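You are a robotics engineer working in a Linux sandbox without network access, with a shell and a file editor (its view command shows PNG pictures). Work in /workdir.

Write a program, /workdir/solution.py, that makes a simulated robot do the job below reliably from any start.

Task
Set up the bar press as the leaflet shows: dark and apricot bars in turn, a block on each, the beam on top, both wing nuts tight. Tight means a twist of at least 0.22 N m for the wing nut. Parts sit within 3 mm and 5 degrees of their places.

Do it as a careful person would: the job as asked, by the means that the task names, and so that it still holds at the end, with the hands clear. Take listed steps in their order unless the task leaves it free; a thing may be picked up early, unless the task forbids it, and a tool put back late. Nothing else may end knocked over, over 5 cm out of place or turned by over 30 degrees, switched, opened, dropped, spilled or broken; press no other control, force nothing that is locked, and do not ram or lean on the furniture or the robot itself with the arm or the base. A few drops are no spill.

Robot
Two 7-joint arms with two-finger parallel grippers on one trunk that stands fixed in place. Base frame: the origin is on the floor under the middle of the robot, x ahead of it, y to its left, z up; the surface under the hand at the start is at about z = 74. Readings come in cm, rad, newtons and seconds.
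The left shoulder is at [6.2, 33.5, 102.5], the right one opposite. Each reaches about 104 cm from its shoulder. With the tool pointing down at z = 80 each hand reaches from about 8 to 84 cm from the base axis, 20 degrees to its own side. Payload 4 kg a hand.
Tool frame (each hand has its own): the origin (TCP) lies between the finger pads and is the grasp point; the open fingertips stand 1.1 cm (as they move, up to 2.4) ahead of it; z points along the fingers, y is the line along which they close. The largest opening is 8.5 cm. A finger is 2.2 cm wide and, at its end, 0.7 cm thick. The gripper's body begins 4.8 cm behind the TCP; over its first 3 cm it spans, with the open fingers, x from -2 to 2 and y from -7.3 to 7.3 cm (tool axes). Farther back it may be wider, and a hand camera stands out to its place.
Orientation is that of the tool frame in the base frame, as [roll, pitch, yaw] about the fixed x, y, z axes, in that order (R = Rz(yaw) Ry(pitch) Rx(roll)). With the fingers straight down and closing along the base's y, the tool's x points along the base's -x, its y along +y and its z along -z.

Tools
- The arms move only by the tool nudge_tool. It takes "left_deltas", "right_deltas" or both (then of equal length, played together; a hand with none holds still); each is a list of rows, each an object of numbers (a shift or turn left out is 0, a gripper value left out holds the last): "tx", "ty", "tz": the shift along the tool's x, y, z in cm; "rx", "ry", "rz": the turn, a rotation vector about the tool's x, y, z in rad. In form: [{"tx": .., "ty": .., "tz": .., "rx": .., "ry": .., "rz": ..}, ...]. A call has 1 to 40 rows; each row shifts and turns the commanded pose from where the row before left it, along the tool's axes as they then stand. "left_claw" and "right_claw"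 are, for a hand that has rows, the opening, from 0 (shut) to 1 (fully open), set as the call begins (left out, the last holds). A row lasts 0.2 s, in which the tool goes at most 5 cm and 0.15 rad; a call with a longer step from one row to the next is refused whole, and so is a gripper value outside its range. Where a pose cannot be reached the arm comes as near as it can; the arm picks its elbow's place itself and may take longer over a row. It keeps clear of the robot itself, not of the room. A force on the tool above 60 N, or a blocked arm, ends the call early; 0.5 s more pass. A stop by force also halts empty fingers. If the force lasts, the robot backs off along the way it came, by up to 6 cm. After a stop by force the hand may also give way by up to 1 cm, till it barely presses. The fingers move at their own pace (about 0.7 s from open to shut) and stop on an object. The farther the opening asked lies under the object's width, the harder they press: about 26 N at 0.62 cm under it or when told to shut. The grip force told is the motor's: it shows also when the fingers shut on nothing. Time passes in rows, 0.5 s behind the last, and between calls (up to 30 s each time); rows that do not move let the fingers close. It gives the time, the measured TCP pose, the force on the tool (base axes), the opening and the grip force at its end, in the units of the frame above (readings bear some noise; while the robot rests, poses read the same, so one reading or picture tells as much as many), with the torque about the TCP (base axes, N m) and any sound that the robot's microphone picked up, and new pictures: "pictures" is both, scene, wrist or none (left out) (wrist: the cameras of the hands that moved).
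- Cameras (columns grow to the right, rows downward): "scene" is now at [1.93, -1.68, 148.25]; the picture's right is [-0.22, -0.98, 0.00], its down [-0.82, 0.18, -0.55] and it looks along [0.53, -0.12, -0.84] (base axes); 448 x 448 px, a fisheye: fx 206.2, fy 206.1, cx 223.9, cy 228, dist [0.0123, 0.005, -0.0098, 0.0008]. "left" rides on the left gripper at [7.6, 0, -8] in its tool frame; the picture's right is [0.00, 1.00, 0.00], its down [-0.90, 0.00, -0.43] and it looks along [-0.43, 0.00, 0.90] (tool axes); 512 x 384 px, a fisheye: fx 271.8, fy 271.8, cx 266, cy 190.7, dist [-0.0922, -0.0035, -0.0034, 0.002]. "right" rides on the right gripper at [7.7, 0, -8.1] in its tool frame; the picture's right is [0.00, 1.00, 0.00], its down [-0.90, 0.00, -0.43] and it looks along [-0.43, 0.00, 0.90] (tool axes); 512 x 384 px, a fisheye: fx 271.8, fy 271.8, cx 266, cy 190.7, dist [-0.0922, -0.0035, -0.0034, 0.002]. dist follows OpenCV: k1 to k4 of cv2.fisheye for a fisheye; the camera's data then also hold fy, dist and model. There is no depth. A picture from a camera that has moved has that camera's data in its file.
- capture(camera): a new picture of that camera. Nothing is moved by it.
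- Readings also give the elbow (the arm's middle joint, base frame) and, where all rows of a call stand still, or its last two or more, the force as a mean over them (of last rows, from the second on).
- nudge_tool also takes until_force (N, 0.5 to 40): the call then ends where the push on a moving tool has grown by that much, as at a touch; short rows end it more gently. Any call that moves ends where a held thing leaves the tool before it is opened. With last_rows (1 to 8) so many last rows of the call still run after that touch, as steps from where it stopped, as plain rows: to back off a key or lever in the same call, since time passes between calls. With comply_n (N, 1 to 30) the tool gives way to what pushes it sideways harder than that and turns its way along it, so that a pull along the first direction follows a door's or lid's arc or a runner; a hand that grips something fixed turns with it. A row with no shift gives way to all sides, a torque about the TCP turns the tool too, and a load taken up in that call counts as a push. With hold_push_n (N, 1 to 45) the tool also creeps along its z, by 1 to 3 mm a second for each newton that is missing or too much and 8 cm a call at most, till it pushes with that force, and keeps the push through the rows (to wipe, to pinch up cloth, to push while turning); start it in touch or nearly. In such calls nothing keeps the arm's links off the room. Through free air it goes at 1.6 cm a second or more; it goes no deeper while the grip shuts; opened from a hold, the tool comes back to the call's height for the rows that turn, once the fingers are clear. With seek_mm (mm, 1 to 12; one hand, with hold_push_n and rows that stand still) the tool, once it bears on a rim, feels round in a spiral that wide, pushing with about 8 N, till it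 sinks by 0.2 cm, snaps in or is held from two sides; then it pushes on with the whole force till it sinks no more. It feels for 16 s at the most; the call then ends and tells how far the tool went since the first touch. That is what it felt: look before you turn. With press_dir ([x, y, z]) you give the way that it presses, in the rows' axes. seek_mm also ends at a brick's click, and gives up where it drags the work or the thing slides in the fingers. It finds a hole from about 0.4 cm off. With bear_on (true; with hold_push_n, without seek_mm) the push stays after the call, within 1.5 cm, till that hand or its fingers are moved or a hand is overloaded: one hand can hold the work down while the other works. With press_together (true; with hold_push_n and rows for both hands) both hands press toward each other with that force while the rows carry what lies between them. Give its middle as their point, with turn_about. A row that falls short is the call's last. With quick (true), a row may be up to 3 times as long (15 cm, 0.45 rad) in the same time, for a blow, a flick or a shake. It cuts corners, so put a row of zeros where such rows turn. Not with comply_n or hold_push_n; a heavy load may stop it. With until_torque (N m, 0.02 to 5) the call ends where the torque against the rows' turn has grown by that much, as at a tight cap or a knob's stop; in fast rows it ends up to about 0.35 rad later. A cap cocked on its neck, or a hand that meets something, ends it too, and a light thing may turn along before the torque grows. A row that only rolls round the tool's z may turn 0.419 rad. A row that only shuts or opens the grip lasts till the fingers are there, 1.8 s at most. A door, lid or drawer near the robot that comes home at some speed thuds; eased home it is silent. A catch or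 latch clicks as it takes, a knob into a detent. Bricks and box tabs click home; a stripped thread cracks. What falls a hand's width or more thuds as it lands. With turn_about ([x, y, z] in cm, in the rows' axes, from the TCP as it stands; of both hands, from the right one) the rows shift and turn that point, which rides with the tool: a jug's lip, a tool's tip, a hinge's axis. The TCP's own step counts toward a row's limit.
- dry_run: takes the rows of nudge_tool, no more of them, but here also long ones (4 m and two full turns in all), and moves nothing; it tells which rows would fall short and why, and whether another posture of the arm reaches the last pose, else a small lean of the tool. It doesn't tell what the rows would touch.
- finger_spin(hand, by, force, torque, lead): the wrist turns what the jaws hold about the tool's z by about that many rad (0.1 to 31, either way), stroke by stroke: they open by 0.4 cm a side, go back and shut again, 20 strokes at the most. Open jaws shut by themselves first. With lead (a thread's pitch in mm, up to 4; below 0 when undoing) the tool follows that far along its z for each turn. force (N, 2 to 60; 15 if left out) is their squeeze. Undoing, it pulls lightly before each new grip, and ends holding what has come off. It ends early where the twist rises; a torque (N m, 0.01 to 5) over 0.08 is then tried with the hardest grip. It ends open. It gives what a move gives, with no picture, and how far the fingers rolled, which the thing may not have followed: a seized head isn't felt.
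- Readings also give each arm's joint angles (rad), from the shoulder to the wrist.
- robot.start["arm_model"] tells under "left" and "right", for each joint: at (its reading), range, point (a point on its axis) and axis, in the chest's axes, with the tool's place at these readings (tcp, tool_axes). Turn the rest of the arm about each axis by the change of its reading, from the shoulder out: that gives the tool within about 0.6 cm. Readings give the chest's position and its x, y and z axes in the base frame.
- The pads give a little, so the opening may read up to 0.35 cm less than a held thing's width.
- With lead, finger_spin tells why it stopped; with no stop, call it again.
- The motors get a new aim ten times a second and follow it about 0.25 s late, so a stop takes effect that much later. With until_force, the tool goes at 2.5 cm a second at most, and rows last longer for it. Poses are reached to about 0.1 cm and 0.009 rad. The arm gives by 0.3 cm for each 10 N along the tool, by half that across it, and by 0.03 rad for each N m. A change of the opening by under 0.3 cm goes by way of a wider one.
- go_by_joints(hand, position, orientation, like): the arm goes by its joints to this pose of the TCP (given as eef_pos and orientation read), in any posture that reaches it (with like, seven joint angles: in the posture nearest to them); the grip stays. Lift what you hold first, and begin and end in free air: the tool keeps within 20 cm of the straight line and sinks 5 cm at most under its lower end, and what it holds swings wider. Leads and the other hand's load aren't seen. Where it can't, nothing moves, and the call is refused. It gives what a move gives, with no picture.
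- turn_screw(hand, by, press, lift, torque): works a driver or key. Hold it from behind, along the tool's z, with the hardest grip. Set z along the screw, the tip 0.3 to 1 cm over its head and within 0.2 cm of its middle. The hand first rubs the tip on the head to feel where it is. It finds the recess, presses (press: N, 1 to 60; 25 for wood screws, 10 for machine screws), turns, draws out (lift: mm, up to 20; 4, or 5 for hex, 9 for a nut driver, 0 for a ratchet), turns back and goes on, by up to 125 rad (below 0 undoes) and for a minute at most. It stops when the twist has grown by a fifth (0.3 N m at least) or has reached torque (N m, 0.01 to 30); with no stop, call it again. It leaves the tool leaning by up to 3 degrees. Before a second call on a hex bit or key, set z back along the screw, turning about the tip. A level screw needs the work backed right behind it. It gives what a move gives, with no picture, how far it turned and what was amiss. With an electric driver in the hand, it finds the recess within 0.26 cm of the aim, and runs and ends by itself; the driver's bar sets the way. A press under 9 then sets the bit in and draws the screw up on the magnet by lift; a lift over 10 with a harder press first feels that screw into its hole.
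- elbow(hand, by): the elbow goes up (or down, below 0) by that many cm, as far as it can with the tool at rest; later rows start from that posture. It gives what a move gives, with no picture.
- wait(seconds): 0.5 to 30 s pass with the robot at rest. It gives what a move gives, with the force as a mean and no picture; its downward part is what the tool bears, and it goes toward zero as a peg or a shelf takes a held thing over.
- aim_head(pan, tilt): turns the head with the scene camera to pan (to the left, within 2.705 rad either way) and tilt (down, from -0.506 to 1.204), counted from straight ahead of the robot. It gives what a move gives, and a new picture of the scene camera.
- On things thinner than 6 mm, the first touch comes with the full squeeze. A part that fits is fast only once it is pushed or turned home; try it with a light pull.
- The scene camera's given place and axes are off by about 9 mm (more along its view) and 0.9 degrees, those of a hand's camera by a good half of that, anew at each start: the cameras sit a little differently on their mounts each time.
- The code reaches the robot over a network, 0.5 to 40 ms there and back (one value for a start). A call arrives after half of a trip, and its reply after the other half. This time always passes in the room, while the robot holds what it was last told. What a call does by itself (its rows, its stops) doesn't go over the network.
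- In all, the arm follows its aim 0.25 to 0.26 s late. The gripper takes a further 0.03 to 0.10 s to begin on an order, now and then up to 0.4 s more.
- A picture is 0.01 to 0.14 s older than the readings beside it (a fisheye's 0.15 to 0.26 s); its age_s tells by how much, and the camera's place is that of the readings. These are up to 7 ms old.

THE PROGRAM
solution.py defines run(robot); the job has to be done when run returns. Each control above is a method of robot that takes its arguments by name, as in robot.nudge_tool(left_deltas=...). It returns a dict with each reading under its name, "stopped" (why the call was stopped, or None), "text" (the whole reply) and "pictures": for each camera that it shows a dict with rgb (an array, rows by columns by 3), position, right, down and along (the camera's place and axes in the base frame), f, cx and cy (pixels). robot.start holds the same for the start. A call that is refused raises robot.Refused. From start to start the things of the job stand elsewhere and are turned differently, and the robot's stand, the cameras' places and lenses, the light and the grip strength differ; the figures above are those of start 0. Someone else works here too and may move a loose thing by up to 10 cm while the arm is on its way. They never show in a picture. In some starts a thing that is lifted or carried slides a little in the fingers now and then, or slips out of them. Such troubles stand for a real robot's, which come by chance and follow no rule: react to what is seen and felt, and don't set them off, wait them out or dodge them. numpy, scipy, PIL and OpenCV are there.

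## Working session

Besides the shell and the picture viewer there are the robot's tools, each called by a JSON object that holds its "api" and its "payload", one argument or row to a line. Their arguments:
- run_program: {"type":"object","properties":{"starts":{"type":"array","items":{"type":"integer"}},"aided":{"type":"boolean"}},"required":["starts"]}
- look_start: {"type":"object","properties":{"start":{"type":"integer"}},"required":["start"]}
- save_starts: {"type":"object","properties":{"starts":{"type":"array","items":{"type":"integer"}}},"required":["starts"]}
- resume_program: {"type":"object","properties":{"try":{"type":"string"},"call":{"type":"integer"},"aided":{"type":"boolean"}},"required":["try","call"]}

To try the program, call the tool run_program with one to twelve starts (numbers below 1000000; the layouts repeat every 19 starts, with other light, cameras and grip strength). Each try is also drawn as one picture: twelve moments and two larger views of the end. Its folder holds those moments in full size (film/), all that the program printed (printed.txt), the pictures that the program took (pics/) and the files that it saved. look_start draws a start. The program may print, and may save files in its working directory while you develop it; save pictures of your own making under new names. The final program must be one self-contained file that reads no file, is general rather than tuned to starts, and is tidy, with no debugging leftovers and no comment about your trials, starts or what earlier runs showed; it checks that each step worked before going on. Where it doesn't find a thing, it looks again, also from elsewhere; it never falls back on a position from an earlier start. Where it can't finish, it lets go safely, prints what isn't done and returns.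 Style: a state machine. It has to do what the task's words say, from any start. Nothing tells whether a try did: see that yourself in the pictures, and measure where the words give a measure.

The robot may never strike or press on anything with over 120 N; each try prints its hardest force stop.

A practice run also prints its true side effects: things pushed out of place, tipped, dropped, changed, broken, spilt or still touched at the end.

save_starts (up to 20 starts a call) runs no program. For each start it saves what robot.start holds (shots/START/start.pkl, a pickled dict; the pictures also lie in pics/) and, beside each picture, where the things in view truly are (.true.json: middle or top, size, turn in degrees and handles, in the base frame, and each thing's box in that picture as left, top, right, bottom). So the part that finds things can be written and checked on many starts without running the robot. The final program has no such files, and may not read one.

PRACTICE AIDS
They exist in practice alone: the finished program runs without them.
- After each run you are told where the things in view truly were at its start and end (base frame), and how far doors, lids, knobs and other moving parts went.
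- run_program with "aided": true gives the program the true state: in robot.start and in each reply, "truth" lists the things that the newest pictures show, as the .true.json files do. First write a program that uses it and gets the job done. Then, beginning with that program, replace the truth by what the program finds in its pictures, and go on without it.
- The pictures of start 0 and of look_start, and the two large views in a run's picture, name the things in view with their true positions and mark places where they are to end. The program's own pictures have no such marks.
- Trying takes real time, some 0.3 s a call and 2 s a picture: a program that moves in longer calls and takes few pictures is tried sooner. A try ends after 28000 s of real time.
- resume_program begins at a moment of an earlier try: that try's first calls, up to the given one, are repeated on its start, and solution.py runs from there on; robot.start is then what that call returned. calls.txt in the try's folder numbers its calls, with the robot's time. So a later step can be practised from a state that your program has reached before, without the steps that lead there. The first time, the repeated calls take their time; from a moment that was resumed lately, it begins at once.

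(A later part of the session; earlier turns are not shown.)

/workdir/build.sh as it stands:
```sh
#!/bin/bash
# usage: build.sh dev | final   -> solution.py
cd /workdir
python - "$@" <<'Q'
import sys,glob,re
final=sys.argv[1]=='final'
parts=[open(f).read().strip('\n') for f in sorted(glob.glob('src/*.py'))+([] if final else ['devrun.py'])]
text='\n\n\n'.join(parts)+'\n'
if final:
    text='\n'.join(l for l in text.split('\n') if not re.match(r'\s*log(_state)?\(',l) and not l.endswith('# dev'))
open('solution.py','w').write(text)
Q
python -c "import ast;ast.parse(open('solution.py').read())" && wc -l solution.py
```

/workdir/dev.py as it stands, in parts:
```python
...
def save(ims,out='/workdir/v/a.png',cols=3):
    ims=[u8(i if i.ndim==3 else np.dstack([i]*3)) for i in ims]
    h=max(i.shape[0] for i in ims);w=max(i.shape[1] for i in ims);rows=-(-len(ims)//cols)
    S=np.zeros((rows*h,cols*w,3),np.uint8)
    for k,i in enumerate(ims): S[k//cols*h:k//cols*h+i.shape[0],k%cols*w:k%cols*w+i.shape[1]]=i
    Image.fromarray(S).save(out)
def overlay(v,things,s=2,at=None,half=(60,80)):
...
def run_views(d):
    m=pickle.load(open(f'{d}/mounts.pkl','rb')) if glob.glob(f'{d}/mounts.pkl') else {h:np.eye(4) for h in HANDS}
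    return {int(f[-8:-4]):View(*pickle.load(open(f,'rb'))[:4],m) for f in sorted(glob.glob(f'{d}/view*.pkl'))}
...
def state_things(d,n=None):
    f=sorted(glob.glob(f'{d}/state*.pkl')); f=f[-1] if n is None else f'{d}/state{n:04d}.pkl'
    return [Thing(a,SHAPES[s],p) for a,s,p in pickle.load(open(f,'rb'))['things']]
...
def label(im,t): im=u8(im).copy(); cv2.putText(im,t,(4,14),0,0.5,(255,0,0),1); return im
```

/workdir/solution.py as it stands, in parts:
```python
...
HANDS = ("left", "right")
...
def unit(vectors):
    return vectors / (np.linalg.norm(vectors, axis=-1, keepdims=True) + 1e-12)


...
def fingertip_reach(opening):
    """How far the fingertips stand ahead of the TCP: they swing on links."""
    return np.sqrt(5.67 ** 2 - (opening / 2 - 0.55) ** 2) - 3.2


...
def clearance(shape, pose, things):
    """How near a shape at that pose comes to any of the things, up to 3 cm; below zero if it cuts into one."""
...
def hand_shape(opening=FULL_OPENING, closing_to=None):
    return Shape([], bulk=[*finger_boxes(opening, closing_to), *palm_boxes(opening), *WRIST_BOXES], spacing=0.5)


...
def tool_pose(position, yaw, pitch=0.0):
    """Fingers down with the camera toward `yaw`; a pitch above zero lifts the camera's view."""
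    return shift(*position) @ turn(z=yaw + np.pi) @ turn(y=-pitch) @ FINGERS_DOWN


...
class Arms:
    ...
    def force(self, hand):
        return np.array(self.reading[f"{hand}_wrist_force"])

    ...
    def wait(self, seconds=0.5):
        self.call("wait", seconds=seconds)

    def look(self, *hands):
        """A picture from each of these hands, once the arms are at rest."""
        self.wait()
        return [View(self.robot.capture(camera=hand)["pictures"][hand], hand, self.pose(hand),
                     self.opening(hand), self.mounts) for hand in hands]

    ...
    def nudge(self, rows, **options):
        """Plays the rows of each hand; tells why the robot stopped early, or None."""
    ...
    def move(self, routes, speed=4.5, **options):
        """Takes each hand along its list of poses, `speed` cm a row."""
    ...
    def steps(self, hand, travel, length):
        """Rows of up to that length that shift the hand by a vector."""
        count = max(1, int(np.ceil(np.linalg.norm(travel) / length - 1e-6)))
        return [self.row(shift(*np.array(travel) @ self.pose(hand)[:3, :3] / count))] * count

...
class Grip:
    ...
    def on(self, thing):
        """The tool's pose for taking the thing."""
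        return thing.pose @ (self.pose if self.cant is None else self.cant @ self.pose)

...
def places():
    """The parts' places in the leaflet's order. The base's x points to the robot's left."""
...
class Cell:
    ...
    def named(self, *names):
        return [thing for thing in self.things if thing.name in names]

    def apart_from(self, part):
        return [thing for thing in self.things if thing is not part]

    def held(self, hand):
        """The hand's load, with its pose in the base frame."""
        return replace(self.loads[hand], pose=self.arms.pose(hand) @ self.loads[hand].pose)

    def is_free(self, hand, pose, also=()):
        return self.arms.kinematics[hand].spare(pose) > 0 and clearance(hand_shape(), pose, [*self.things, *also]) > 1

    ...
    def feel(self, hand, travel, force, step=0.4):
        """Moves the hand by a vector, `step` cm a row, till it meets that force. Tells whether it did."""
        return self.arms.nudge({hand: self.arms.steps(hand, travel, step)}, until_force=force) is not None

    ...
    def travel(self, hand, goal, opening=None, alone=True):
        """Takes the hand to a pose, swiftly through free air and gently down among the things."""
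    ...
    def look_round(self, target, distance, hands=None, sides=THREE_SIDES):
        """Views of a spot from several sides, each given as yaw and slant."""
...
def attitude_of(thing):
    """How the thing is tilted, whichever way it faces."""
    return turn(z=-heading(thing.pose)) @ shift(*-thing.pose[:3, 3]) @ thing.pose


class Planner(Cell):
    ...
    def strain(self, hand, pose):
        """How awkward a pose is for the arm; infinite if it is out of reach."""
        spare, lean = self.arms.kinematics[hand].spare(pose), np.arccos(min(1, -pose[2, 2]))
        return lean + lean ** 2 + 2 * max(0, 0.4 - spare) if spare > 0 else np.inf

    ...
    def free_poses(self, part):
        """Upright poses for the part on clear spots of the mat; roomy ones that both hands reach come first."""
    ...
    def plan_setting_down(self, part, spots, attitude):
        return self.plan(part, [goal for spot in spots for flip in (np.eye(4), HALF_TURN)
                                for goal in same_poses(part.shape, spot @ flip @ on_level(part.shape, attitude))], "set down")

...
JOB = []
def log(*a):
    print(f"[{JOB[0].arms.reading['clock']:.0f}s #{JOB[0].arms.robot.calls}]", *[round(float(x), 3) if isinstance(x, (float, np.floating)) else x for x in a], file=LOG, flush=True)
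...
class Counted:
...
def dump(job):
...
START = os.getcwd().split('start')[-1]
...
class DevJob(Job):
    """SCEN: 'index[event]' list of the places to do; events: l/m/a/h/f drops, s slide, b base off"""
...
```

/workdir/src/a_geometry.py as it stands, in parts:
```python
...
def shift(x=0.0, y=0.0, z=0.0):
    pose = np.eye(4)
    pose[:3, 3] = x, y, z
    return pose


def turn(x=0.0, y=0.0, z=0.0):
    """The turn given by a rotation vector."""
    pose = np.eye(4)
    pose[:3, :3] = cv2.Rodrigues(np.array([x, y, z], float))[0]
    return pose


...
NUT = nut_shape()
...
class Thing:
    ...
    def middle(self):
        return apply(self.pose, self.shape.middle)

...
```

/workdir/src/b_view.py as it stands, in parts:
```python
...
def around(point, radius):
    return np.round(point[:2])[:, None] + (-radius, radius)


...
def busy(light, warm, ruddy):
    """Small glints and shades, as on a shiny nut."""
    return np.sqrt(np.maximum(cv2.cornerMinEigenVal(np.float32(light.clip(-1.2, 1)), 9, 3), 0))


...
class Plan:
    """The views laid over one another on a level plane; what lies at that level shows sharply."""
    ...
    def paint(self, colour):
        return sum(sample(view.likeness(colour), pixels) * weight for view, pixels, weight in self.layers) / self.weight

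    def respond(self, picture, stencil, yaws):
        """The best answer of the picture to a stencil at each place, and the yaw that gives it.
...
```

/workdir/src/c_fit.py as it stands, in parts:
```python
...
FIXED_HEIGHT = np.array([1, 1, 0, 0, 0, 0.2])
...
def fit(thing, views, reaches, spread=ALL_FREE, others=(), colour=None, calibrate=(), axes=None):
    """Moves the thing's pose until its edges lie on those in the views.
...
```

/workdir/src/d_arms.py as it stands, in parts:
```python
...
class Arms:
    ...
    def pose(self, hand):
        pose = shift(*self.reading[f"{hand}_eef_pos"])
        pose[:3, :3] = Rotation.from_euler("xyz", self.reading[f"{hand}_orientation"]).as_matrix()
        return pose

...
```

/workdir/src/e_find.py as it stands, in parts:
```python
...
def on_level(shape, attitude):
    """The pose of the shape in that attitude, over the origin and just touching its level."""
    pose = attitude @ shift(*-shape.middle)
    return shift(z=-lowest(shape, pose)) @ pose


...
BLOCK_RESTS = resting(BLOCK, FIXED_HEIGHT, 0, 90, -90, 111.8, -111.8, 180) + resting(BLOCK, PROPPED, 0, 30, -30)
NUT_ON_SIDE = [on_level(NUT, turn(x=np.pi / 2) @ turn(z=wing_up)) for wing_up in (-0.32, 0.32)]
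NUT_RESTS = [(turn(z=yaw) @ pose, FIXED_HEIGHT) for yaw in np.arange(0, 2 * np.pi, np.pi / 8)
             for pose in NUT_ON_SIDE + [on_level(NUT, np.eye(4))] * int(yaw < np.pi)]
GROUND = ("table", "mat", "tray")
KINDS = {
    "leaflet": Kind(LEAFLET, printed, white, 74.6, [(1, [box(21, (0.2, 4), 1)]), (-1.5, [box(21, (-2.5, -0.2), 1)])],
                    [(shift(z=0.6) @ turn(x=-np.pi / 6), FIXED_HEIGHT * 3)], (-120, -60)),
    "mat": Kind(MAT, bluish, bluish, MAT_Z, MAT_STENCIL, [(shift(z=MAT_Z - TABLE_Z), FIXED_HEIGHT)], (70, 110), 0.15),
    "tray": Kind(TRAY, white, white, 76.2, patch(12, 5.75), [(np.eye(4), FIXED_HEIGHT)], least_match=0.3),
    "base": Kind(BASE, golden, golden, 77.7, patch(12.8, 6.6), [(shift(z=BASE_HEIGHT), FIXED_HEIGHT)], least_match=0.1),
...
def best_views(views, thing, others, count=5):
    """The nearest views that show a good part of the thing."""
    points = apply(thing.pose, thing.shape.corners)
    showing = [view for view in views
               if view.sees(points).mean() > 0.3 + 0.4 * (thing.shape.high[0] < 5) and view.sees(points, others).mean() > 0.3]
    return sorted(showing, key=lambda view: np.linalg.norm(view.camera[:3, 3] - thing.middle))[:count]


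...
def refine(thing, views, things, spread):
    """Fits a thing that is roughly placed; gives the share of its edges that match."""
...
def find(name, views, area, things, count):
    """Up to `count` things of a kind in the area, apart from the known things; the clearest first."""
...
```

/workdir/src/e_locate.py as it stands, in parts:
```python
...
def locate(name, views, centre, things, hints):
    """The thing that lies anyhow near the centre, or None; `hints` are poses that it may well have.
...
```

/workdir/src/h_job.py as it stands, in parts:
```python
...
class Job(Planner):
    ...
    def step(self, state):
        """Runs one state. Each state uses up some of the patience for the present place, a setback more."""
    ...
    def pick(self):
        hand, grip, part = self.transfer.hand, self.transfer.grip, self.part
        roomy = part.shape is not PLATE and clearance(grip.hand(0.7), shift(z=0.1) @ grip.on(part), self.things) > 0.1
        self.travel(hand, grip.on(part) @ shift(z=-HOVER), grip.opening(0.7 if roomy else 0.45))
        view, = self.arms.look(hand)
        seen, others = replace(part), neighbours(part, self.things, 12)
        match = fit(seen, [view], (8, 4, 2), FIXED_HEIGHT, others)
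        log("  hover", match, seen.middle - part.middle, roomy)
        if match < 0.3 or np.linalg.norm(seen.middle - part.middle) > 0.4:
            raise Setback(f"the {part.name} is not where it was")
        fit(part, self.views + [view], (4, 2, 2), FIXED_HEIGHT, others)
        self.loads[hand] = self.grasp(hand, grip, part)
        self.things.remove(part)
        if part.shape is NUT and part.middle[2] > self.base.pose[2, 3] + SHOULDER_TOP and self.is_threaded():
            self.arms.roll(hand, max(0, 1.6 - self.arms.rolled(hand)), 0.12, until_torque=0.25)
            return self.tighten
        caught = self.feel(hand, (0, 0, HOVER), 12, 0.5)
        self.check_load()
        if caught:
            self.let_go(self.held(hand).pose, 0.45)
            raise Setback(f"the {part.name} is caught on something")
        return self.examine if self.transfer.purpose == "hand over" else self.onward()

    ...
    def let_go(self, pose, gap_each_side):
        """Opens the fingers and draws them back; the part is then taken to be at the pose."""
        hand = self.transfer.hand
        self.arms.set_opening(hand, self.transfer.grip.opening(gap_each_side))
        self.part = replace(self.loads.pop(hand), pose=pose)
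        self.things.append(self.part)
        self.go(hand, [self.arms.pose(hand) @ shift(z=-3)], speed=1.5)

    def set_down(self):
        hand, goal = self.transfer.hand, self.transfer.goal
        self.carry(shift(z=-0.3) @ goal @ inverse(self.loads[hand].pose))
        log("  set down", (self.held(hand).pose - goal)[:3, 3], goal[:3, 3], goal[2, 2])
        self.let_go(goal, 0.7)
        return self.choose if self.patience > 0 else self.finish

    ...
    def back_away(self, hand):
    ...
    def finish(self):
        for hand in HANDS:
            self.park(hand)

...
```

View /workdir/v/a.png

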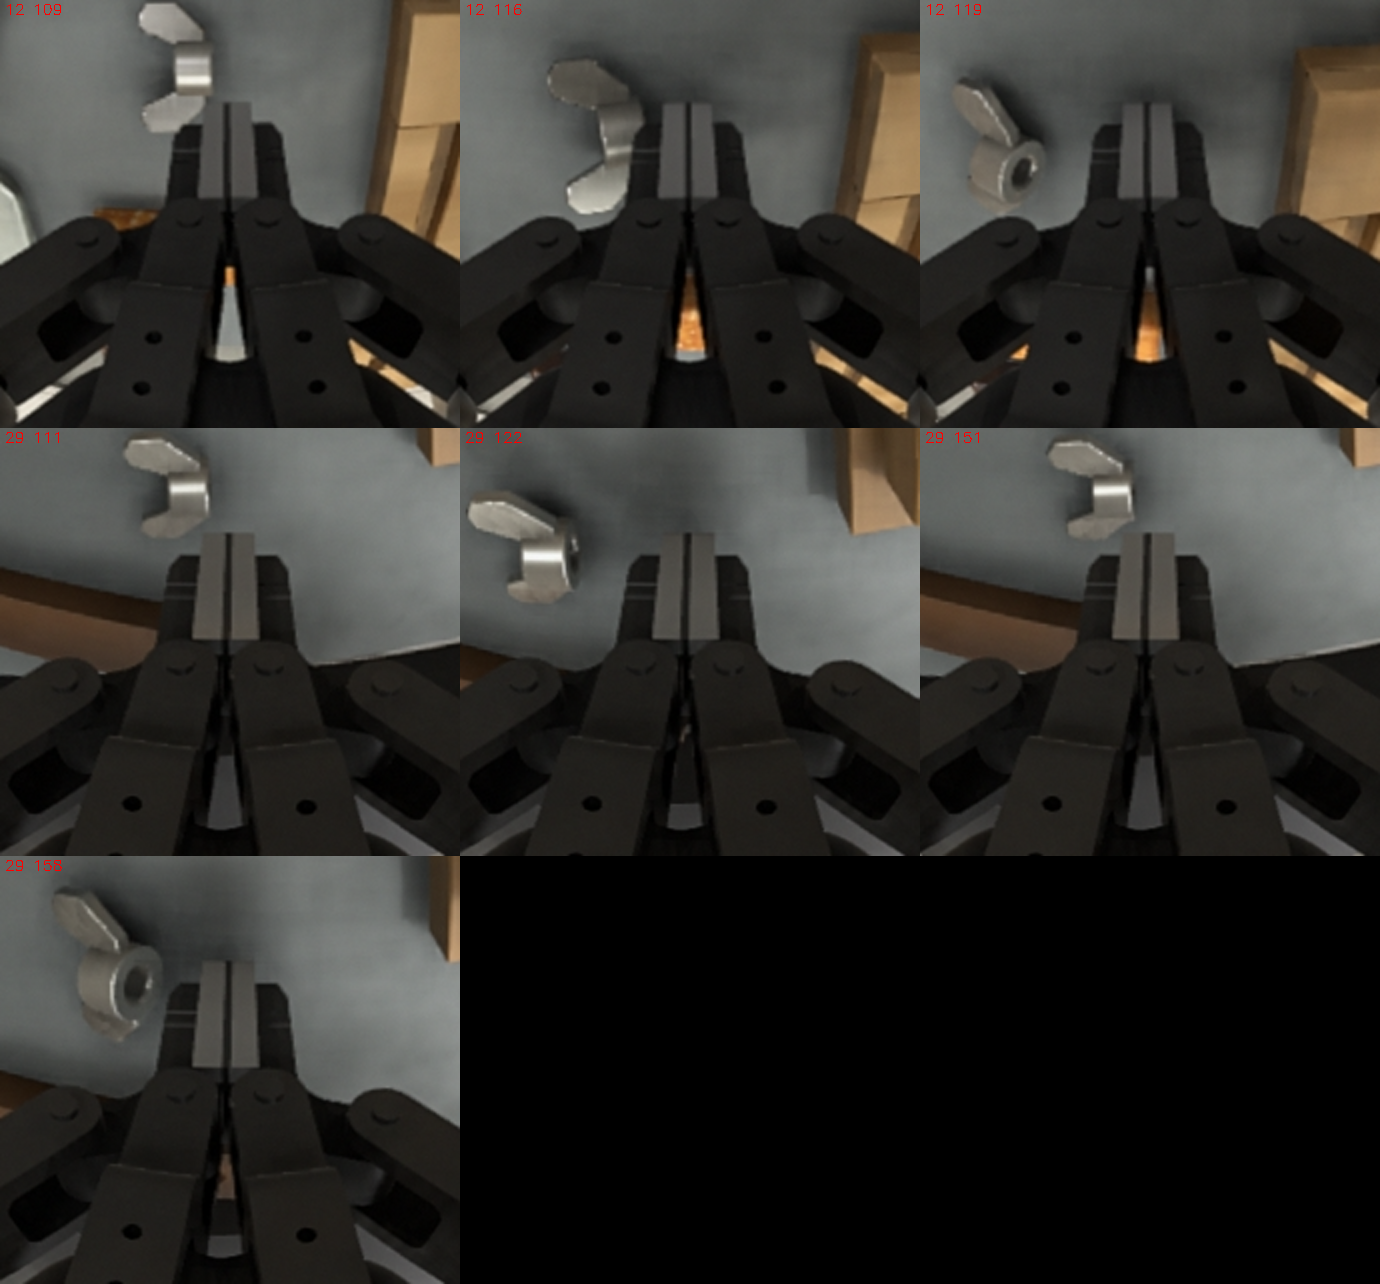

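```bash
cd /workdir; cat > t19.py <<'E'
exec(open('/workdir/dev.py').read())
ims=[]
for d,ks in (('runs/032_start10',(66,100,58,61)),('runs/032_start29',(67,60))):
    V=run_views(d); print(list(V)[14:40])
    for k in ks:
        k=min(V,key=lambda j:abs(j-k)); v=V[k]
        ims.append(label(cv2.resize(v.rgb[110:324,150:380],None,fx=2,fy=2,interpolation=cv2.INTER_CUBIC),d[-2:]+' '+str(k)))
save(ims,cols=3)
E
python t19.py; ls runs/032_start10/state* ; grep -n "mounts" devrun.py | head -3
```

```text
[44, 48, 52, 55, 58, 61, 65, 78, 82, 86, 89, 92, 95, 99, 113, 117, 121, 125, 128, 131, 135, 145, 149, 153, 156, 159]
[45, 49, 54, 57, 60, 63, 67, 88, 92, 96, 100, 103, 106, 111, 122, 128, 132, 136, 140, 143, 146, 151, 158, 161, 167, 171]
31:    pickle.dump(job.arms.mounts, open('mounts.pkl', 'wb'))
32:    pickle.dump(dict(things=[(t.name, nm[id(t.shape)], t.pose) for t in job.things], mounts=dict(job.arms.mounts), parts=[idx(p.part) for p in job.places],
42:    job.arms.mounts.update(d['mounts']); job.area = d['area']; job.busy = d['busy']; job.base, = job.named('base'); job.events = d['events']ls: cannot access 'runs/032_start10/state*': No such file or directory
```

View /workdir/v/a.png

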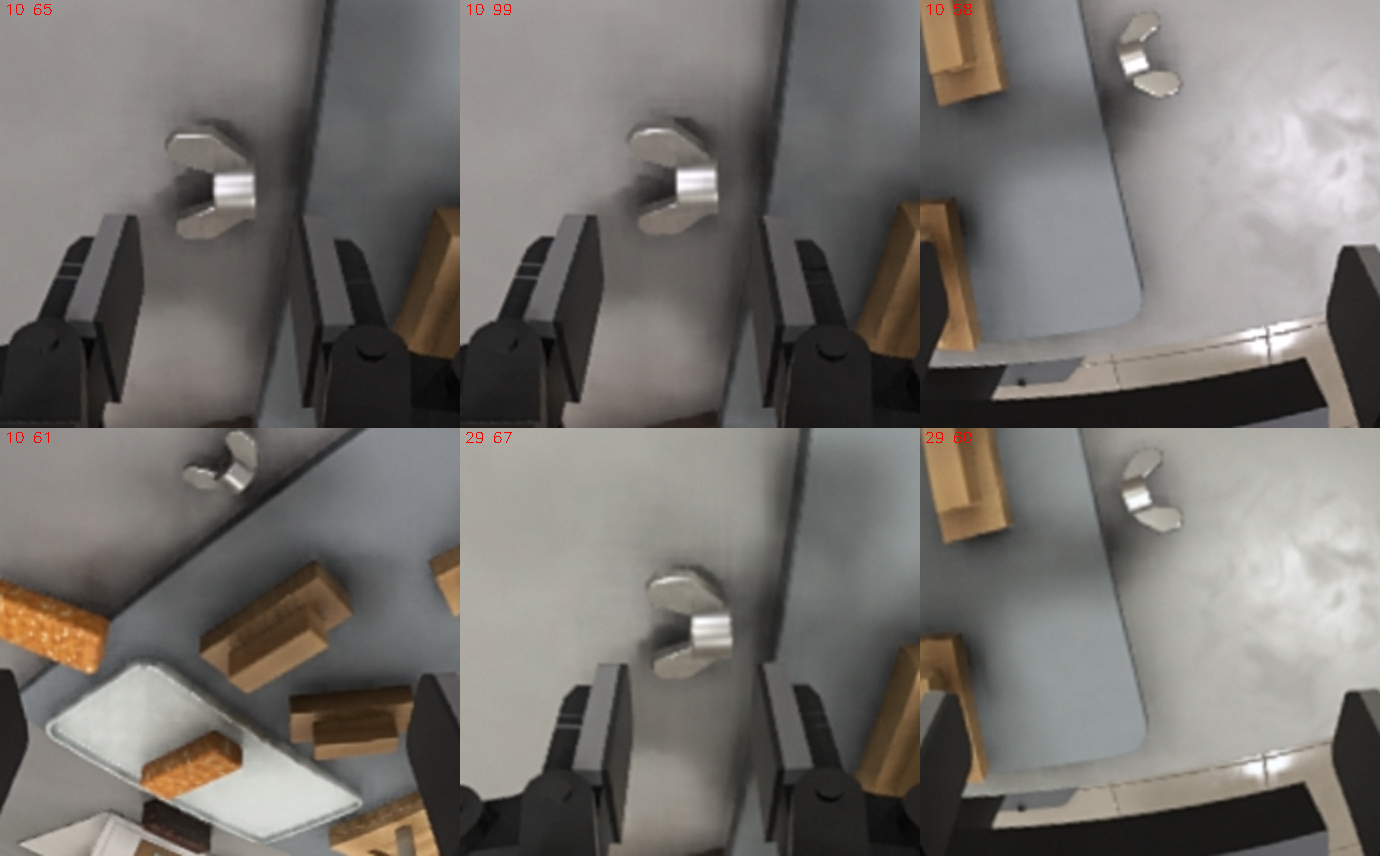

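```bash
cd /workdir; cp runs/031_start29/mounts.pkl runs/032_start29/; cp runs/031_start31/mounts.pkl runs/032_start31/; cat > t19.py <<'E'
exec(open('/workdir/dev.py').read())
ims=[]
for s,ks,c in ((29,(45,49,54),(38,-39,75)),(29,(88,92,96),(33.5,-3.7,76.4)),(29,(167,171,175),(34,-3.2,76.3)),(31,(46,50,55),(57.7,-44.5,75))):
    V=run_views(f'runs/032_start{s}'); T=[t for t in state_things(f'runs/031_start{s}',sorted(int(f[-8:-4]) for f in glob.glob(f'runs/031_start{s}/state*'))[0]) if t.name!='nut']
    views=[V[min(V,key=lambda j:abs(j-k))] for k in ks]; c=np.array(c); kind=KINDS['nut']
    plan=Plan(views,around(c,8),kind.level); pic=plan.paint(kind.colour); a,y=plan.respond(pic,kind.stencil,[0])
    print(a.max(),plan.points[np.unravel_index(a.argmax(),a.shape)],[(t.middle,t.pose[2,2]) for t in find('nut',views,around(c,8),T,1)], len(best_views(views,Thing('nut',NUT,shift(*c)),[])))
    ims+=[overlay(v,[],2,c,(70,70)) for v in views]+[cv2.resize(pic*1000,(280,280))]
save(ims,cols=4)
E
python t19.py
```

```text
0.1327875852584839 [ 38.12 -38.62  76.  ] [] 3
0.1380782574415207 [33.38 -4.12 76.  ] [] 3
0.10404444485902786 [34.12 -3.88 76.  ] [] 3
0.14114202558994293 [ 52.62 -43.88  76.  ] [] 3
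```

View /workdir/v/a.png

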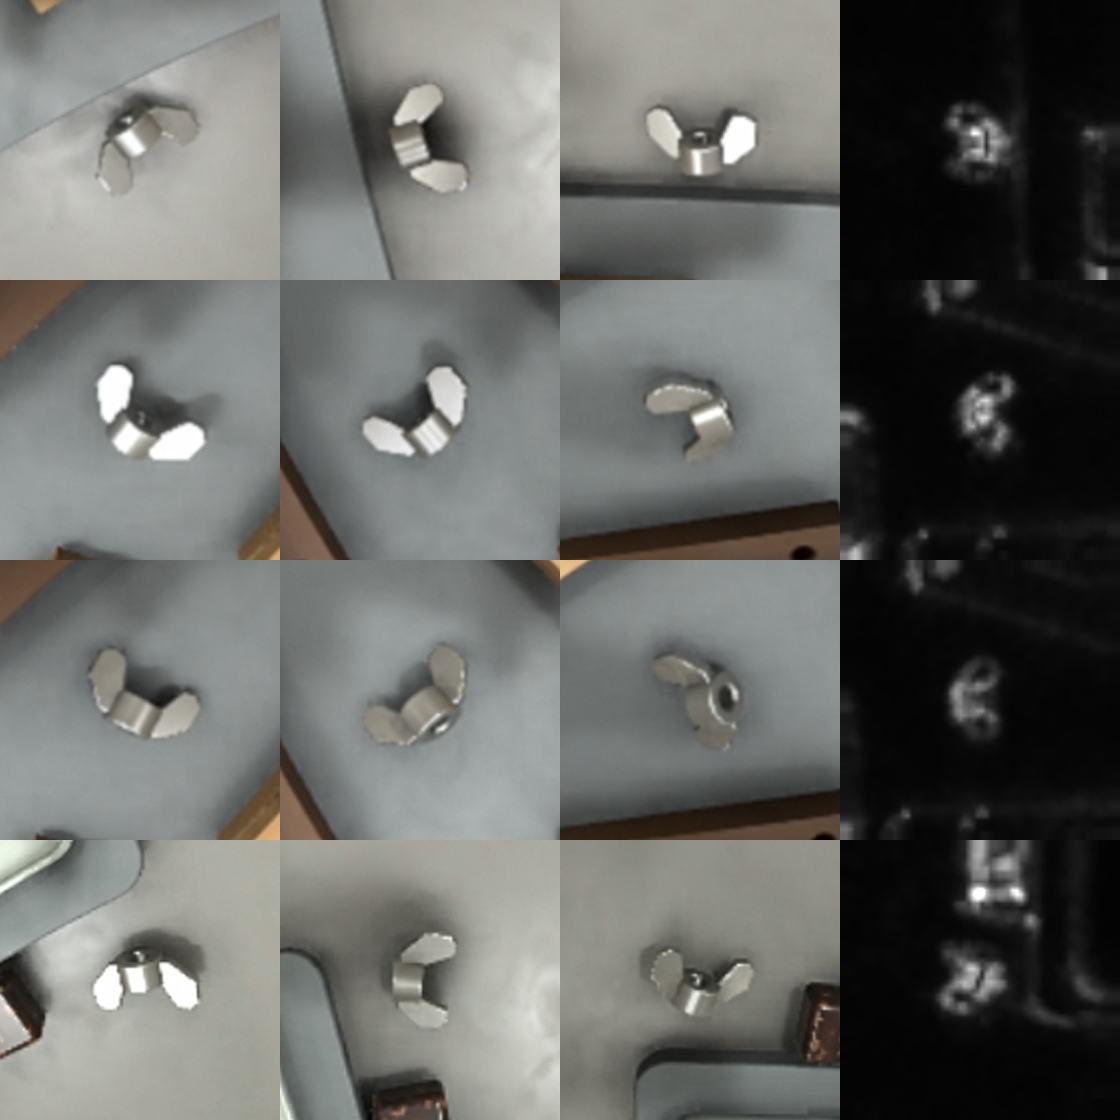

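```bash
cd /workdir; cat > t19.py <<'E'
exec(open('/workdir/dev.py').read())
for s,(a,b),c in ((29,(165,185),(34,-3.2,78)),(31,(196,221),(42.3,-8.7,78))):
    V=run_views(f'runs/032_start{s}'); T=[t for t in state_things(f'runs/031_start{s}',sorted(int(f[-8:-4]) for f in glob.glob(f'runs/031_start{s}/state*'))[0]) if t.name!='nut']
    views=[V[k] for k in V if a<=k<=b]
    n=locate('nut',views,np.array(c),T,[]); print(n.pose,np.degrees(np.arcsin(n.pose[2,:3])))
    for r in (112,117,122,127):
        g=replace(n,pose=shift(*n.middle[:2],75.4)@turn(z=np.arctan2(n.pose[1,2],n.pose[0,2])+np.pi/2)@on_level(NUT,turn(x=np.radians(r))))
        print(r,fit(g,views,(4,3,2,2),FIXED_HEIGHT),g.pose[:3,3])
E
python t19.py
```

```text
  locate nut 0 [(1, 1.07, 0.61, 1.53, [34.0, -3.2, 76.3]), (9, 1.07, 0.61, 1.52, [34.0, -3.2, 76.3]), (0, 1.07, 0.61, 1.54, [34.0, -3.2, 76.3])]
[[ 1.   -0.02  0.02 33.95]
 [-0.03 -0.56  0.82 -4.12]
 [-0.01 -0.82 -0.57 76.88]
 [ 0.    0.    0.    1.  ]] [ -0.62 -55.58 -34.42]
112 0.4574235807860262 [33.96 -4.14 76.55]
117 0.47845303867403316 [33.94 -4.21 76.61]
122 0.5516093229744728 [33.94 -4.12 76.69]
127 0.5733482642777156 [33.96 -4.11 76.84]
  locate nut 0 [(0, 1.2, 0.62, 1.92, [42.3, -8.7, 76.4]), (5, 1.19, 0.62, 1.92, [42.3, -8.7, 76.3]), (8, 1.19, 0.61, 1.93, [42.3, -8.7, 76.3])]
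[[-1.   -0.    0.03 42.3 ]
 [-0.02  0.52 -0.85 -7.73]
 [-0.01 -0.85 -0.52 76.91]
 [ 0.    0.    0.    1.  ]] [ -0.65 -58.75 -31.24]
112 0.4564796905222437 [42.3  -7.7  76.55]
117 0.5185909980430529 [42.32 -7.72 76.61]
122 0.4599406528189911 [42.32 -7.75 76.69]
127 0.4924924924924925 [42.27 -7.76 76.84]
```

```bash
cd /workdir; python - <<'E'
p='src/e_find.py'; s=open(p).read()
s=s.replace('''for wing_up in (-0.32, 0.32)]
''','''for wing_up in (-0.32, 0.32)]
NUT_ON_SIDE += [shift(z=0.15) @ on_level(NUT, turn(x=2.15))]
''')
open(p,'w').write(s)
p='src/b_view.py'; s=open(p).read()
s=s.replace("return np.sqrt(np.maximum(cv2.cornerMin","return 2 * np.sqrt(np.maximum(cv2.cornerMin"); open(p,'w').write(s)
p='src/h_job.py'; s=open(p).read()
s=s.replace("shift(z=0.1) @ grip.on(part), self.things) > 0.1","shift(z=0.1) @ grip.on(part), self.things) > 0.1 and clearance(grip.hand(1.0), shift(z=0.1) @ grip.on(part), self.things) > 0.1"); open(p,'w').write(s)
E
cat > exnut.py <<'E'
def run(robot):
    job = DevJob(Counted(robot)); JOB.append(job); state = job.survey
    while state != job.choose: state = job.step(state)
    A = job.arms; rnd = random.Random(int(START)); job.now = 'x'; dump(job)
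    job.place = job.places[16]; job.setbacks = 1
    nuts = job.named('nut'); nut = min(nuts, key=lambda n: n.pose[2, 2]); job.part = nut
    def see(c, hands=None):
        job.things = job.apart_from(job.part)
        job.views = job.look_round(np.r_[c[:2], 76], 21, hands, sides=((0.7, 0.5), (-0.7, 0.5)))
        f = find('nut', job.views, around(c, 9), job.things, 1)
        m = refine(f[0], job.views, job.things, FIXED_HEIGHT) if f else 0
        if m < 0.48:
            job.views += job.look_round(np.r_[c[:2], 76], 24, hands, sides=((2.1, 0.5), (0, -0.4), (-2.1, 0.5)))
            f = [locate('nut', job.views, np.r_[c[:2], 78], job.things, [t.pose for t in f])]
        job.part = f[0]; job.things.append(job.part)
        log('SEEN', m, job.part.middle, 'tilt', np.degrees(np.arccos(job.part.pose[2, 2].clip(-1, 1))), 'moved', job.part.middle - c)
        return job.part
    def tip(nut, method, overlap, force):
        axis = unit(nut.pose[:3, 2] * (1, 1, 0)); rim = nut.pose[:3, 3] + 0.86 * unit(np.array([0, 0, 1]) - nut.pose[2, 2] * nut.pose[:3, 2])
        opts = []
        for hand in HANDS:
            for flip in (1, -1):
                tool = tool_pose(rim - (0.55 - overlap) * axis + (0, 0, fingertip_reach(0)), np.arctan2(axis[1], axis[0]) + flip * np.pi / 2)
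                room = min(clearance(hand_shape(0.0), shift(*(-k * axis - (0, 0, 0.3 * k))) @ tool, job.apart_from(nut)) for k in (0, 1, 2))
                opts.append((job.strain(hand, tool) + 100 * (room < 0.2) + 3 * (hand not in job.busy), hand, tool))
        cost, hand, tool = min(opts, key=lambda o: o[0])
        if cost > 50: return False
        job.travel(hand, shift(z=0.7) @ tool, 0)
        touched = job.feel(hand, (0, 0, -1.2), 2.5, 0.15)
        log('TIP', method, overlap, force, hand, touched, (A.pose(hand) - tool)[:3, 3] @ axis, (A.pose(hand) - tool)[2, 3], A.force(hand)); A.look(hand)
        t0 = A.pose(hand); extra = 1.0 * (nut.pose[2, 2] < -0.3)
        if method == 'push':
            A.nudge({hand: A.steps(hand, -(1.9 + extra) * axis, 0.1)}, hold_push_n=force)
        else:
            rows = A.steps(hand, (0, 0, -0.12), 0.12) + (A.steps(hand, -axis - (0, 0, 0.25), 0.12) if extra else []) + A.steps(hand, -0.7 * axis, 0.12) + A.steps(hand, -1.2 * axis - (0, 0, 0.55), 0.12)
            A.nudge({hand: rows}, until_force=20)
        log('   ', (A.pose(hand) - t0)[:3, 3] @ axis, (A.pose(hand) - t0)[2, 3], A.force(hand), A.reading['stopped']); A.look(hand)
        A.move({hand: [shift(*(-0.8 * axis + (0, 0, 3))) @ A.pose(hand)]}, speed=1.0)
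        return True
    methods = [('push', 0.6, 3), ('arc', 0.6, 0), ('push', 1.0, 3), ('arc', 1.0, 0)]; k = int(START) % 4
    while A.reading['clock'] < 700:
        try:
            nut = see(job.part.middle, list(job.busy) if len(job.busy) == 1 and job.transfer else None)
            if nut.pose[2, 2] > 0.9:
                spots = job.free_poses(nut)[:24]; rnd.shuffle(spots)
                job.transfer = job.plan_setting_down(nut, spots[:12], np.eye(4)); job.pick()
                hand = job.transfer.hand; tool = job.transfer.goal @ job.transfer.grip.pose
                goal = max((shift(z=3.8) @ tool @ turn(x=s * 1.0) for s in (1, -1)), key=lambda g: job.is_free(hand, g))
                job.travel(hand, goal); job.let_go(job.held(hand).pose, 1.0); log('DROPPED')
            elif tip(nut, *methods[k % 4]): k += 1
            else:
                job.transfer = job.plan_setting_down(nut, job.free_poses(nut), attitude_of(nut)); log('RELOCATE', job.transfer and job.transfer.grip.width)
                if not job.transfer: break
                job.pick(); job.set_down()
        except Exception:
            log(traceback.format_exc()[-150:])
            if job.part is None: break
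            if job.loads: job.let_go(job.held(job.transfer.hand).pose, 0.7)
            for h in job.busy: job.back_away(h)
            A.wait(20)
    job.finish()
E
./build.sh dev; cat exnut.py >> solution.py
```

```text
2115 solution.py
```

{"api": "run_program", "payload": {
  "starts": [29,31,10,12],
  "aided": true
}}

```text
start 29: the program ran to its end; ended at 737 s after 264 calls; force stops 0; side effects: none; picture: runs/033_start29/film.png
truly, at the start (base frame, cm): press base middle [46.8, 5.5, 80.7], turned -89.0 degrees; side wall middle [50.9, 30.6, 78.1], turned -89.0 degrees; side wall middle [55.7, 30.7, 78.1], turned -89.0 degrees; cross plate middle [30.5, 27.7, 77.6], turned -89.0 degrees; cross plate middle [33.9, 27.8, 77.6], turned -89.0 degrees; cross plate middle [37.3, 27.8, 77.6], turned -89.0 degrees; cross plate middle [40.7, 27.9, 77.6], turned -89.0 degrees; cross plate middle [44.1, 28.0, 77.6], turned -89.0 degrees; dark bar middle [64.1, -16.0, 75.5], turned -151.0 degrees; press block middle [37.7, -12.6, 77.2], turned 93.0 degrees; apricot bar middle [54.0, -24.6, 76.8], turned -89.0 degrees; press block middle [42.7, -21.8, 77.2], turned -125.0 degrees; dark bar middle [61.3, 10.9, 76.1], turned -83.0 degrees; press block middle [29.6, -26.9, 77.2], turned 84.0 degrees; apricot bar middle [51.8, -39.0, 75.8], turned 33.0 degrees; press block middle [41.7, -31.1, 77.2], turned -89.0 degrees
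truly, at the end (base frame, cm): press base middle [46.8, 5.5, 80.7], turned -89.0 degrees; side wall middle [50.9, 30.6, 78.1], turned -89.0 degrees; side wall middle [55.7, 30.7, 78.1], turned -89.0 degrees; cross plate middle [30.5, 27.7, 77.6], turned -89.0 degrees; cross plate middle [33.9, 27.8, 77.6], turned -89.0 degrees; cross plate middle [37.3, 27.8, 77.6], turned -89.0 degrees; cross plate middle [40.7, 27.9, 77.6], turned -89.0 degrees; cross plate middle [44.1, 28.0, 77.6], turned -89.0 degrees; dark bar middle [64.1, -16.0, 75.5], turned -151.0 degrees; press block middle [37.7, -12.6, 77.2], turned 93.0 degrees; apricot bar middle [54.0, -24.6, 76.8], turned -89.0 degrees; press block middle [42.7, -21.8, 77.2], turned -125.0 degrees; dark bar middle [61.3, 10.9, 76.1], turned -83.0 degrees; press block middle [29.6, -26.9, 77.2], turned 84.0 degrees; apricot bar middle [51.8, -39.0, 75.8], turned 33.0 degrees; press block middle [41.7, -31.1, 77.2], turned -89.0 degrees

start 31: the program ran to its end; ended at 777 s after 325 calls; force stops 0; side effects: none; picture: runs/033_start31/film.png
truly, at the start (base frame, cm): press base middle [51.3, 6.4, 80.6], turned 6.0 degrees; side wall middle [51.4, 26.0, 78.1], turned -90.0 degrees; side wall middle [56.2, 26.0, 78.1], turned -90.0 degrees; cross plate middle [31.0, 23.5, 77.6], turned -90.0 degrees; cross plate middle [34.4, 23.5, 77.6], turned -90.0 degrees; cross plate middle [37.8, 23.5, 77.6], turned -90.0 degrees; cross plate middle [41.2, 23.5, 77.6], turned -90.0 degrees; cross plate middle [44.6, 23.5, 77.6], turned -90.0 degrees; dark bar middle [49.7, -42.9, 75.0], turned 89.0 degrees; press block middle [41.5, -44.9, 75.8], turned 91.0 degrees; apricot bar middle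 [52.2, -21.4, 76.8], turned 141.0 degrees; press block middle [63.8, -29.1, 75.8], turned 172.0 degrees; dark bar middle [59.3, -10.6, 76.4], turned -92.0 degrees; press block middle [41.4, -17.5, 77.2], turned -116.0 degrees; apricot bar middle [50.4, -7.7, 76.4], turned 4.0 degrees; press block middle [29.0, -29.8, 77.2], turned -159.0 degrees
truly, at the end (base frame, cm): press base middle [51.3, 6.4, 80.6], turned 6.0 degrees; side wall middle [51.4, 26.0, 78.1], turned -90.0 degrees; side wall middle [56.2, 26.0, 78.1], turned -90.0 degrees; cross plate middle [31.0, 23.5, 77.6], turned -90.0 degrees; cross plate middle [34.4, 23.5, 77.6], turned -90.0 degrees; cross plate middle [37.8, 23.5, 77.6], turned -90.0 degrees; cross plate middle [41.2, 23.5, 77.6], turned -90.0 degrees; cross plate middle [44.6, 23.5, 77.6], turned -90.0 degrees; dark bar middle [49.7, -42.9, 75.0], turned 89.0 degrees; press block middle [41.5, -44.9, 75.8], turned 91.0 degrees; apricot bar middle [52.2, -21.4, 76.8], turned 141.0 degrees; press block middle [63.8, -29.1, 75.8], turned 172.0 degrees; dark bar middle [59.3, -10.6, 76.4], turned -92.0 degrees; press block middle [41.4, -17.5, 77.2], turned -116.0 degrees; apricot bar middle [50.4, -7.7, 76.4], turned 4.0 degrees; press block middle [29.0, -29.8, 77.2], turned -159.0 degrees

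start 10: the program crashed; ended at 540 s after 238 calls; force stops 0; side effects: none; picture: runs/033_start10/film.png
truly, at the start (base frame, cm): press base middle [46.8, 5.5, 80.7], turned -89.0 degrees; side wall middle [50.9, 30.6, 78.1], turned -89.0 degrees; side wall middle [55.7, 30.7, 78.1], turned -89.0 degrees; cross plate middle [30.6, 27.7, 77.6], turned -89.0 degrees; cross plate middle [34.0, 27.7, 77.6], turned -89.0 degrees; cross plate middle [37.3, 27.8, 77.6], turned -89.0 degrees; cross plate middle [40.7, 27.9, 77.6], turned -89.0 degrees; cross plate middle [44.1, 28.0, 77.6], turned -89.0 degrees; dark bar middle [64.1, -16.1, 75.5], turned -151.0 degrees; press block middle [37.7, -12.6, 77.2], turned 93.0 degrees; apricot bar middle [54.0, -24.6, 76.8], turned -89.0 degrees; press block middle [42.6, -21.8, 77.2], turned -125.0 degrees; dark bar middle [61.3, 10.8, 76.1], turned -83.0 degrees; press block middle [29.6, -26.9, 77.2], turned 84.0 degrees; apricot bar middle [51.8, -39.1, 75.8], turned 33.0 degrees; press block middle [41.7, -31.1, 77.2], turned -89.0 degrees
truly, at the end (base frame, cm): press base middle [46.9, 5.5, 80.7], turned -89.0 degrees; side wall middle [50.9, 30.6, 78.1], turned -89.0 degrees; side wall middle [55.7, 30.7, 78.1], turned -89.0 degrees; cross plate middle [30.6, 27.7, 77.6], turned -89.0 degrees; cross plate middle [34.0, 27.7, 77.6], turned -89.0 degrees; cross plate middle [37.3, 27.8, 77.6], turned -89.0 degrees; cross plate middle [40.7, 27.9, 77.6], turned -89.0 degrees; cross plate middle [44.1, 28.0, 77.6], turned -89.0 degrees; dark bar middle [64.1, -16.1, 75.5], turned -151.0 degrees; press block middle [37.7, -12.6, 77.2], turned 93.0 degrees; apricot bar middle [54.0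, -24.6, 76.8], turned -89.0 degrees; press block middle [42.6, -21.8, 77.2], turned -125.0 degrees; dark bar middle [61.3, 10.8, 76.1], turned -83.0 degrees; press block middle [29.6, -26.9, 77.2], turned 84.0 degrees; apricot bar middle [51.8, -39.1, 75.8], turned 33.0 degrees; press block middle [41.7, -31.1, 77.2], turned -89.0 degrees
Traceback (most recent call last):
  File "solution.py", line 2158, in run
    nut = see(job.part.middle, list(job.busy) if len(job.busy) == 1 and job.transfer else None)
  File "solution.py", line 2124, in see
    job.views = job.look_round(np.r_[c[:2], 76], 21, hands, sides=((0.7, 0.5), (-0.7, 0.5)))
                ~~~~~~~~~~~~~~^^^^^^^^^^^^^^^^^^^^^^^^^^^^^^^^^^^^^^^^^^^^^^^^^^^^^^^^^^^^^^
  File "solution.py", line 1290, in look_round
    views.append(self.look_from(hand, pose))
                 ~~~~~~~~~~~~~~^^^^^^^^^^^^
  File "solution.py", line 1268, in look_from
    self.travel(hand, pose, FULL_OPENING, alone)
    ~~~~~~~~~~~^^^^^^^^^^^^^^^^^^^^^^^^^^^^^^^^^
  File "solution.py", line 1257, in travel
    self.park(hand)
    ~~~~~~~~~^^^^^^
  File "solution.py", line 1246, in park
    self.go(hand, self.route(hand, PARKS[hand]))
    ~~~~~~~^^^^^^^^^^^^^^^^^^^^^^^^^^^^^^^^^^^^^
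  File "solution.py", line 1226, in go
    raise Setback(f"the {hand} arm was {stopped}")
<run_path>.Setback: the left arm was stopped in row 10 (left hand): the arm was blocked (upper arm on something outside); the commanded pose is now the measured one

During handling of the above exception, another exception occurred:

Traceback (most recent call last):
  File "solution.py", line 2174, in run
    for h in job.busy: job.back_away(h)
                       ~~~~~~~~~~~~~^^^
  File "solution.py", line 1915, in back_away
    self.go(hand, [goal], speed=1.5)
    ~~~~~~~^^^^^^^^^^^^^^^^^^^^^^^^^
  File "solution.py", line 1226, in go
    raise Setback(f"the {hand} arm was {stopped}")
<run_path>.Setback: the left arm was stopped in row 2 (left hand): the arm was blocked (upper arm on something outside); the commanded pose is now the measured one

start 12: the program ran to its end; ended at 732 s after 325 calls; force stops 0; side effects: none; picture: runs/033_start12/film.png
truly, at the start (base frame, cm): press base middle [51.3, 6.4, 80.6], turned 6.0 degrees; side wall middle [51.4, 26.0, 78.1], turned -90.0 degrees; side wall middle [56.2, 26.0, 78.1], turned -90.0 degrees; cross plate middle [31.0, 23.5, 77.6], turned -90.0 degrees; cross plate middle [34.4, 23.5, 77.6], turned -90.0 degrees; cross plate middle [37.8, 23.5, 77.6], turned -90.0 degrees; cross plate middle [41.2, 23.5, 77.6], turned -90.0 degrees; cross plate middle [44.6, 23.5, 77.6], turned -90.0 degrees; dark bar middle [49.7, -42.9, 75.0], turned 88.0 degrees; press block middle [41.4, -44.9, 75.8], turned 91.0 degrees; apricot bar middle [52.2, -21.4, 76.8], turned 141.0 degrees; press block middle [63.8, -29.1, 75.8], turned 172.0 degrees; dark bar middle [59.3, -10.6, 76.4], turned -92.0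 degrees; press block middle [41.4, -17.5, 77.2], turned -116.0 degrees; apricot bar middle [50.4, -7.7, 76.4], turned 4.0 degrees; press block middle [29.0, -29.8, 77.2], turned -159.0 degrees
truly, at the end (base frame, cm): press base middle [51.3, 6.4, 80.6], turned 6.0 degrees; side wall middle [51.4, 26.0, 78.1], turned -90.0 degrees; side wall middle [56.2, 26.0, 78.1], turned -90.0 degrees; cross plate middle [31.0, 23.5, 77.6], turned -90.0 degrees; cross plate middle [34.4, 23.5, 77.6], turned -90.0 degrees; cross plate middle [37.8, 23.5, 77.6], turned -90.0 degrees; cross plate middle [41.2, 23.5, 77.6], turned -90.0 degrees; cross plate middle [44.6, 23.5, 77.6], turned -90.0 degrees; dark bar middle [49.7, -42.9, 75.0], turned 88.0 degrees; press block middle [41.4, -44.9, 75.8], turned 91.0 degrees; apricot bar middle [52.2, -21.4, 76.8], turned 141.0 degrees; press block middle [63.8, -29.1, 75.8], turned 172.0 degrees; dark bar middle [59.3, -10.6, 76.4], turned -92.0 degrees; press block middle [41.4, -17.5, 77.2], turned -116.0 degrees; apricot bar middle [50.5, -7.7, 76.4], turned 3.0 degrees; press block middle [29.0, -29.8, 77.2], turned -159.0 degrees
```

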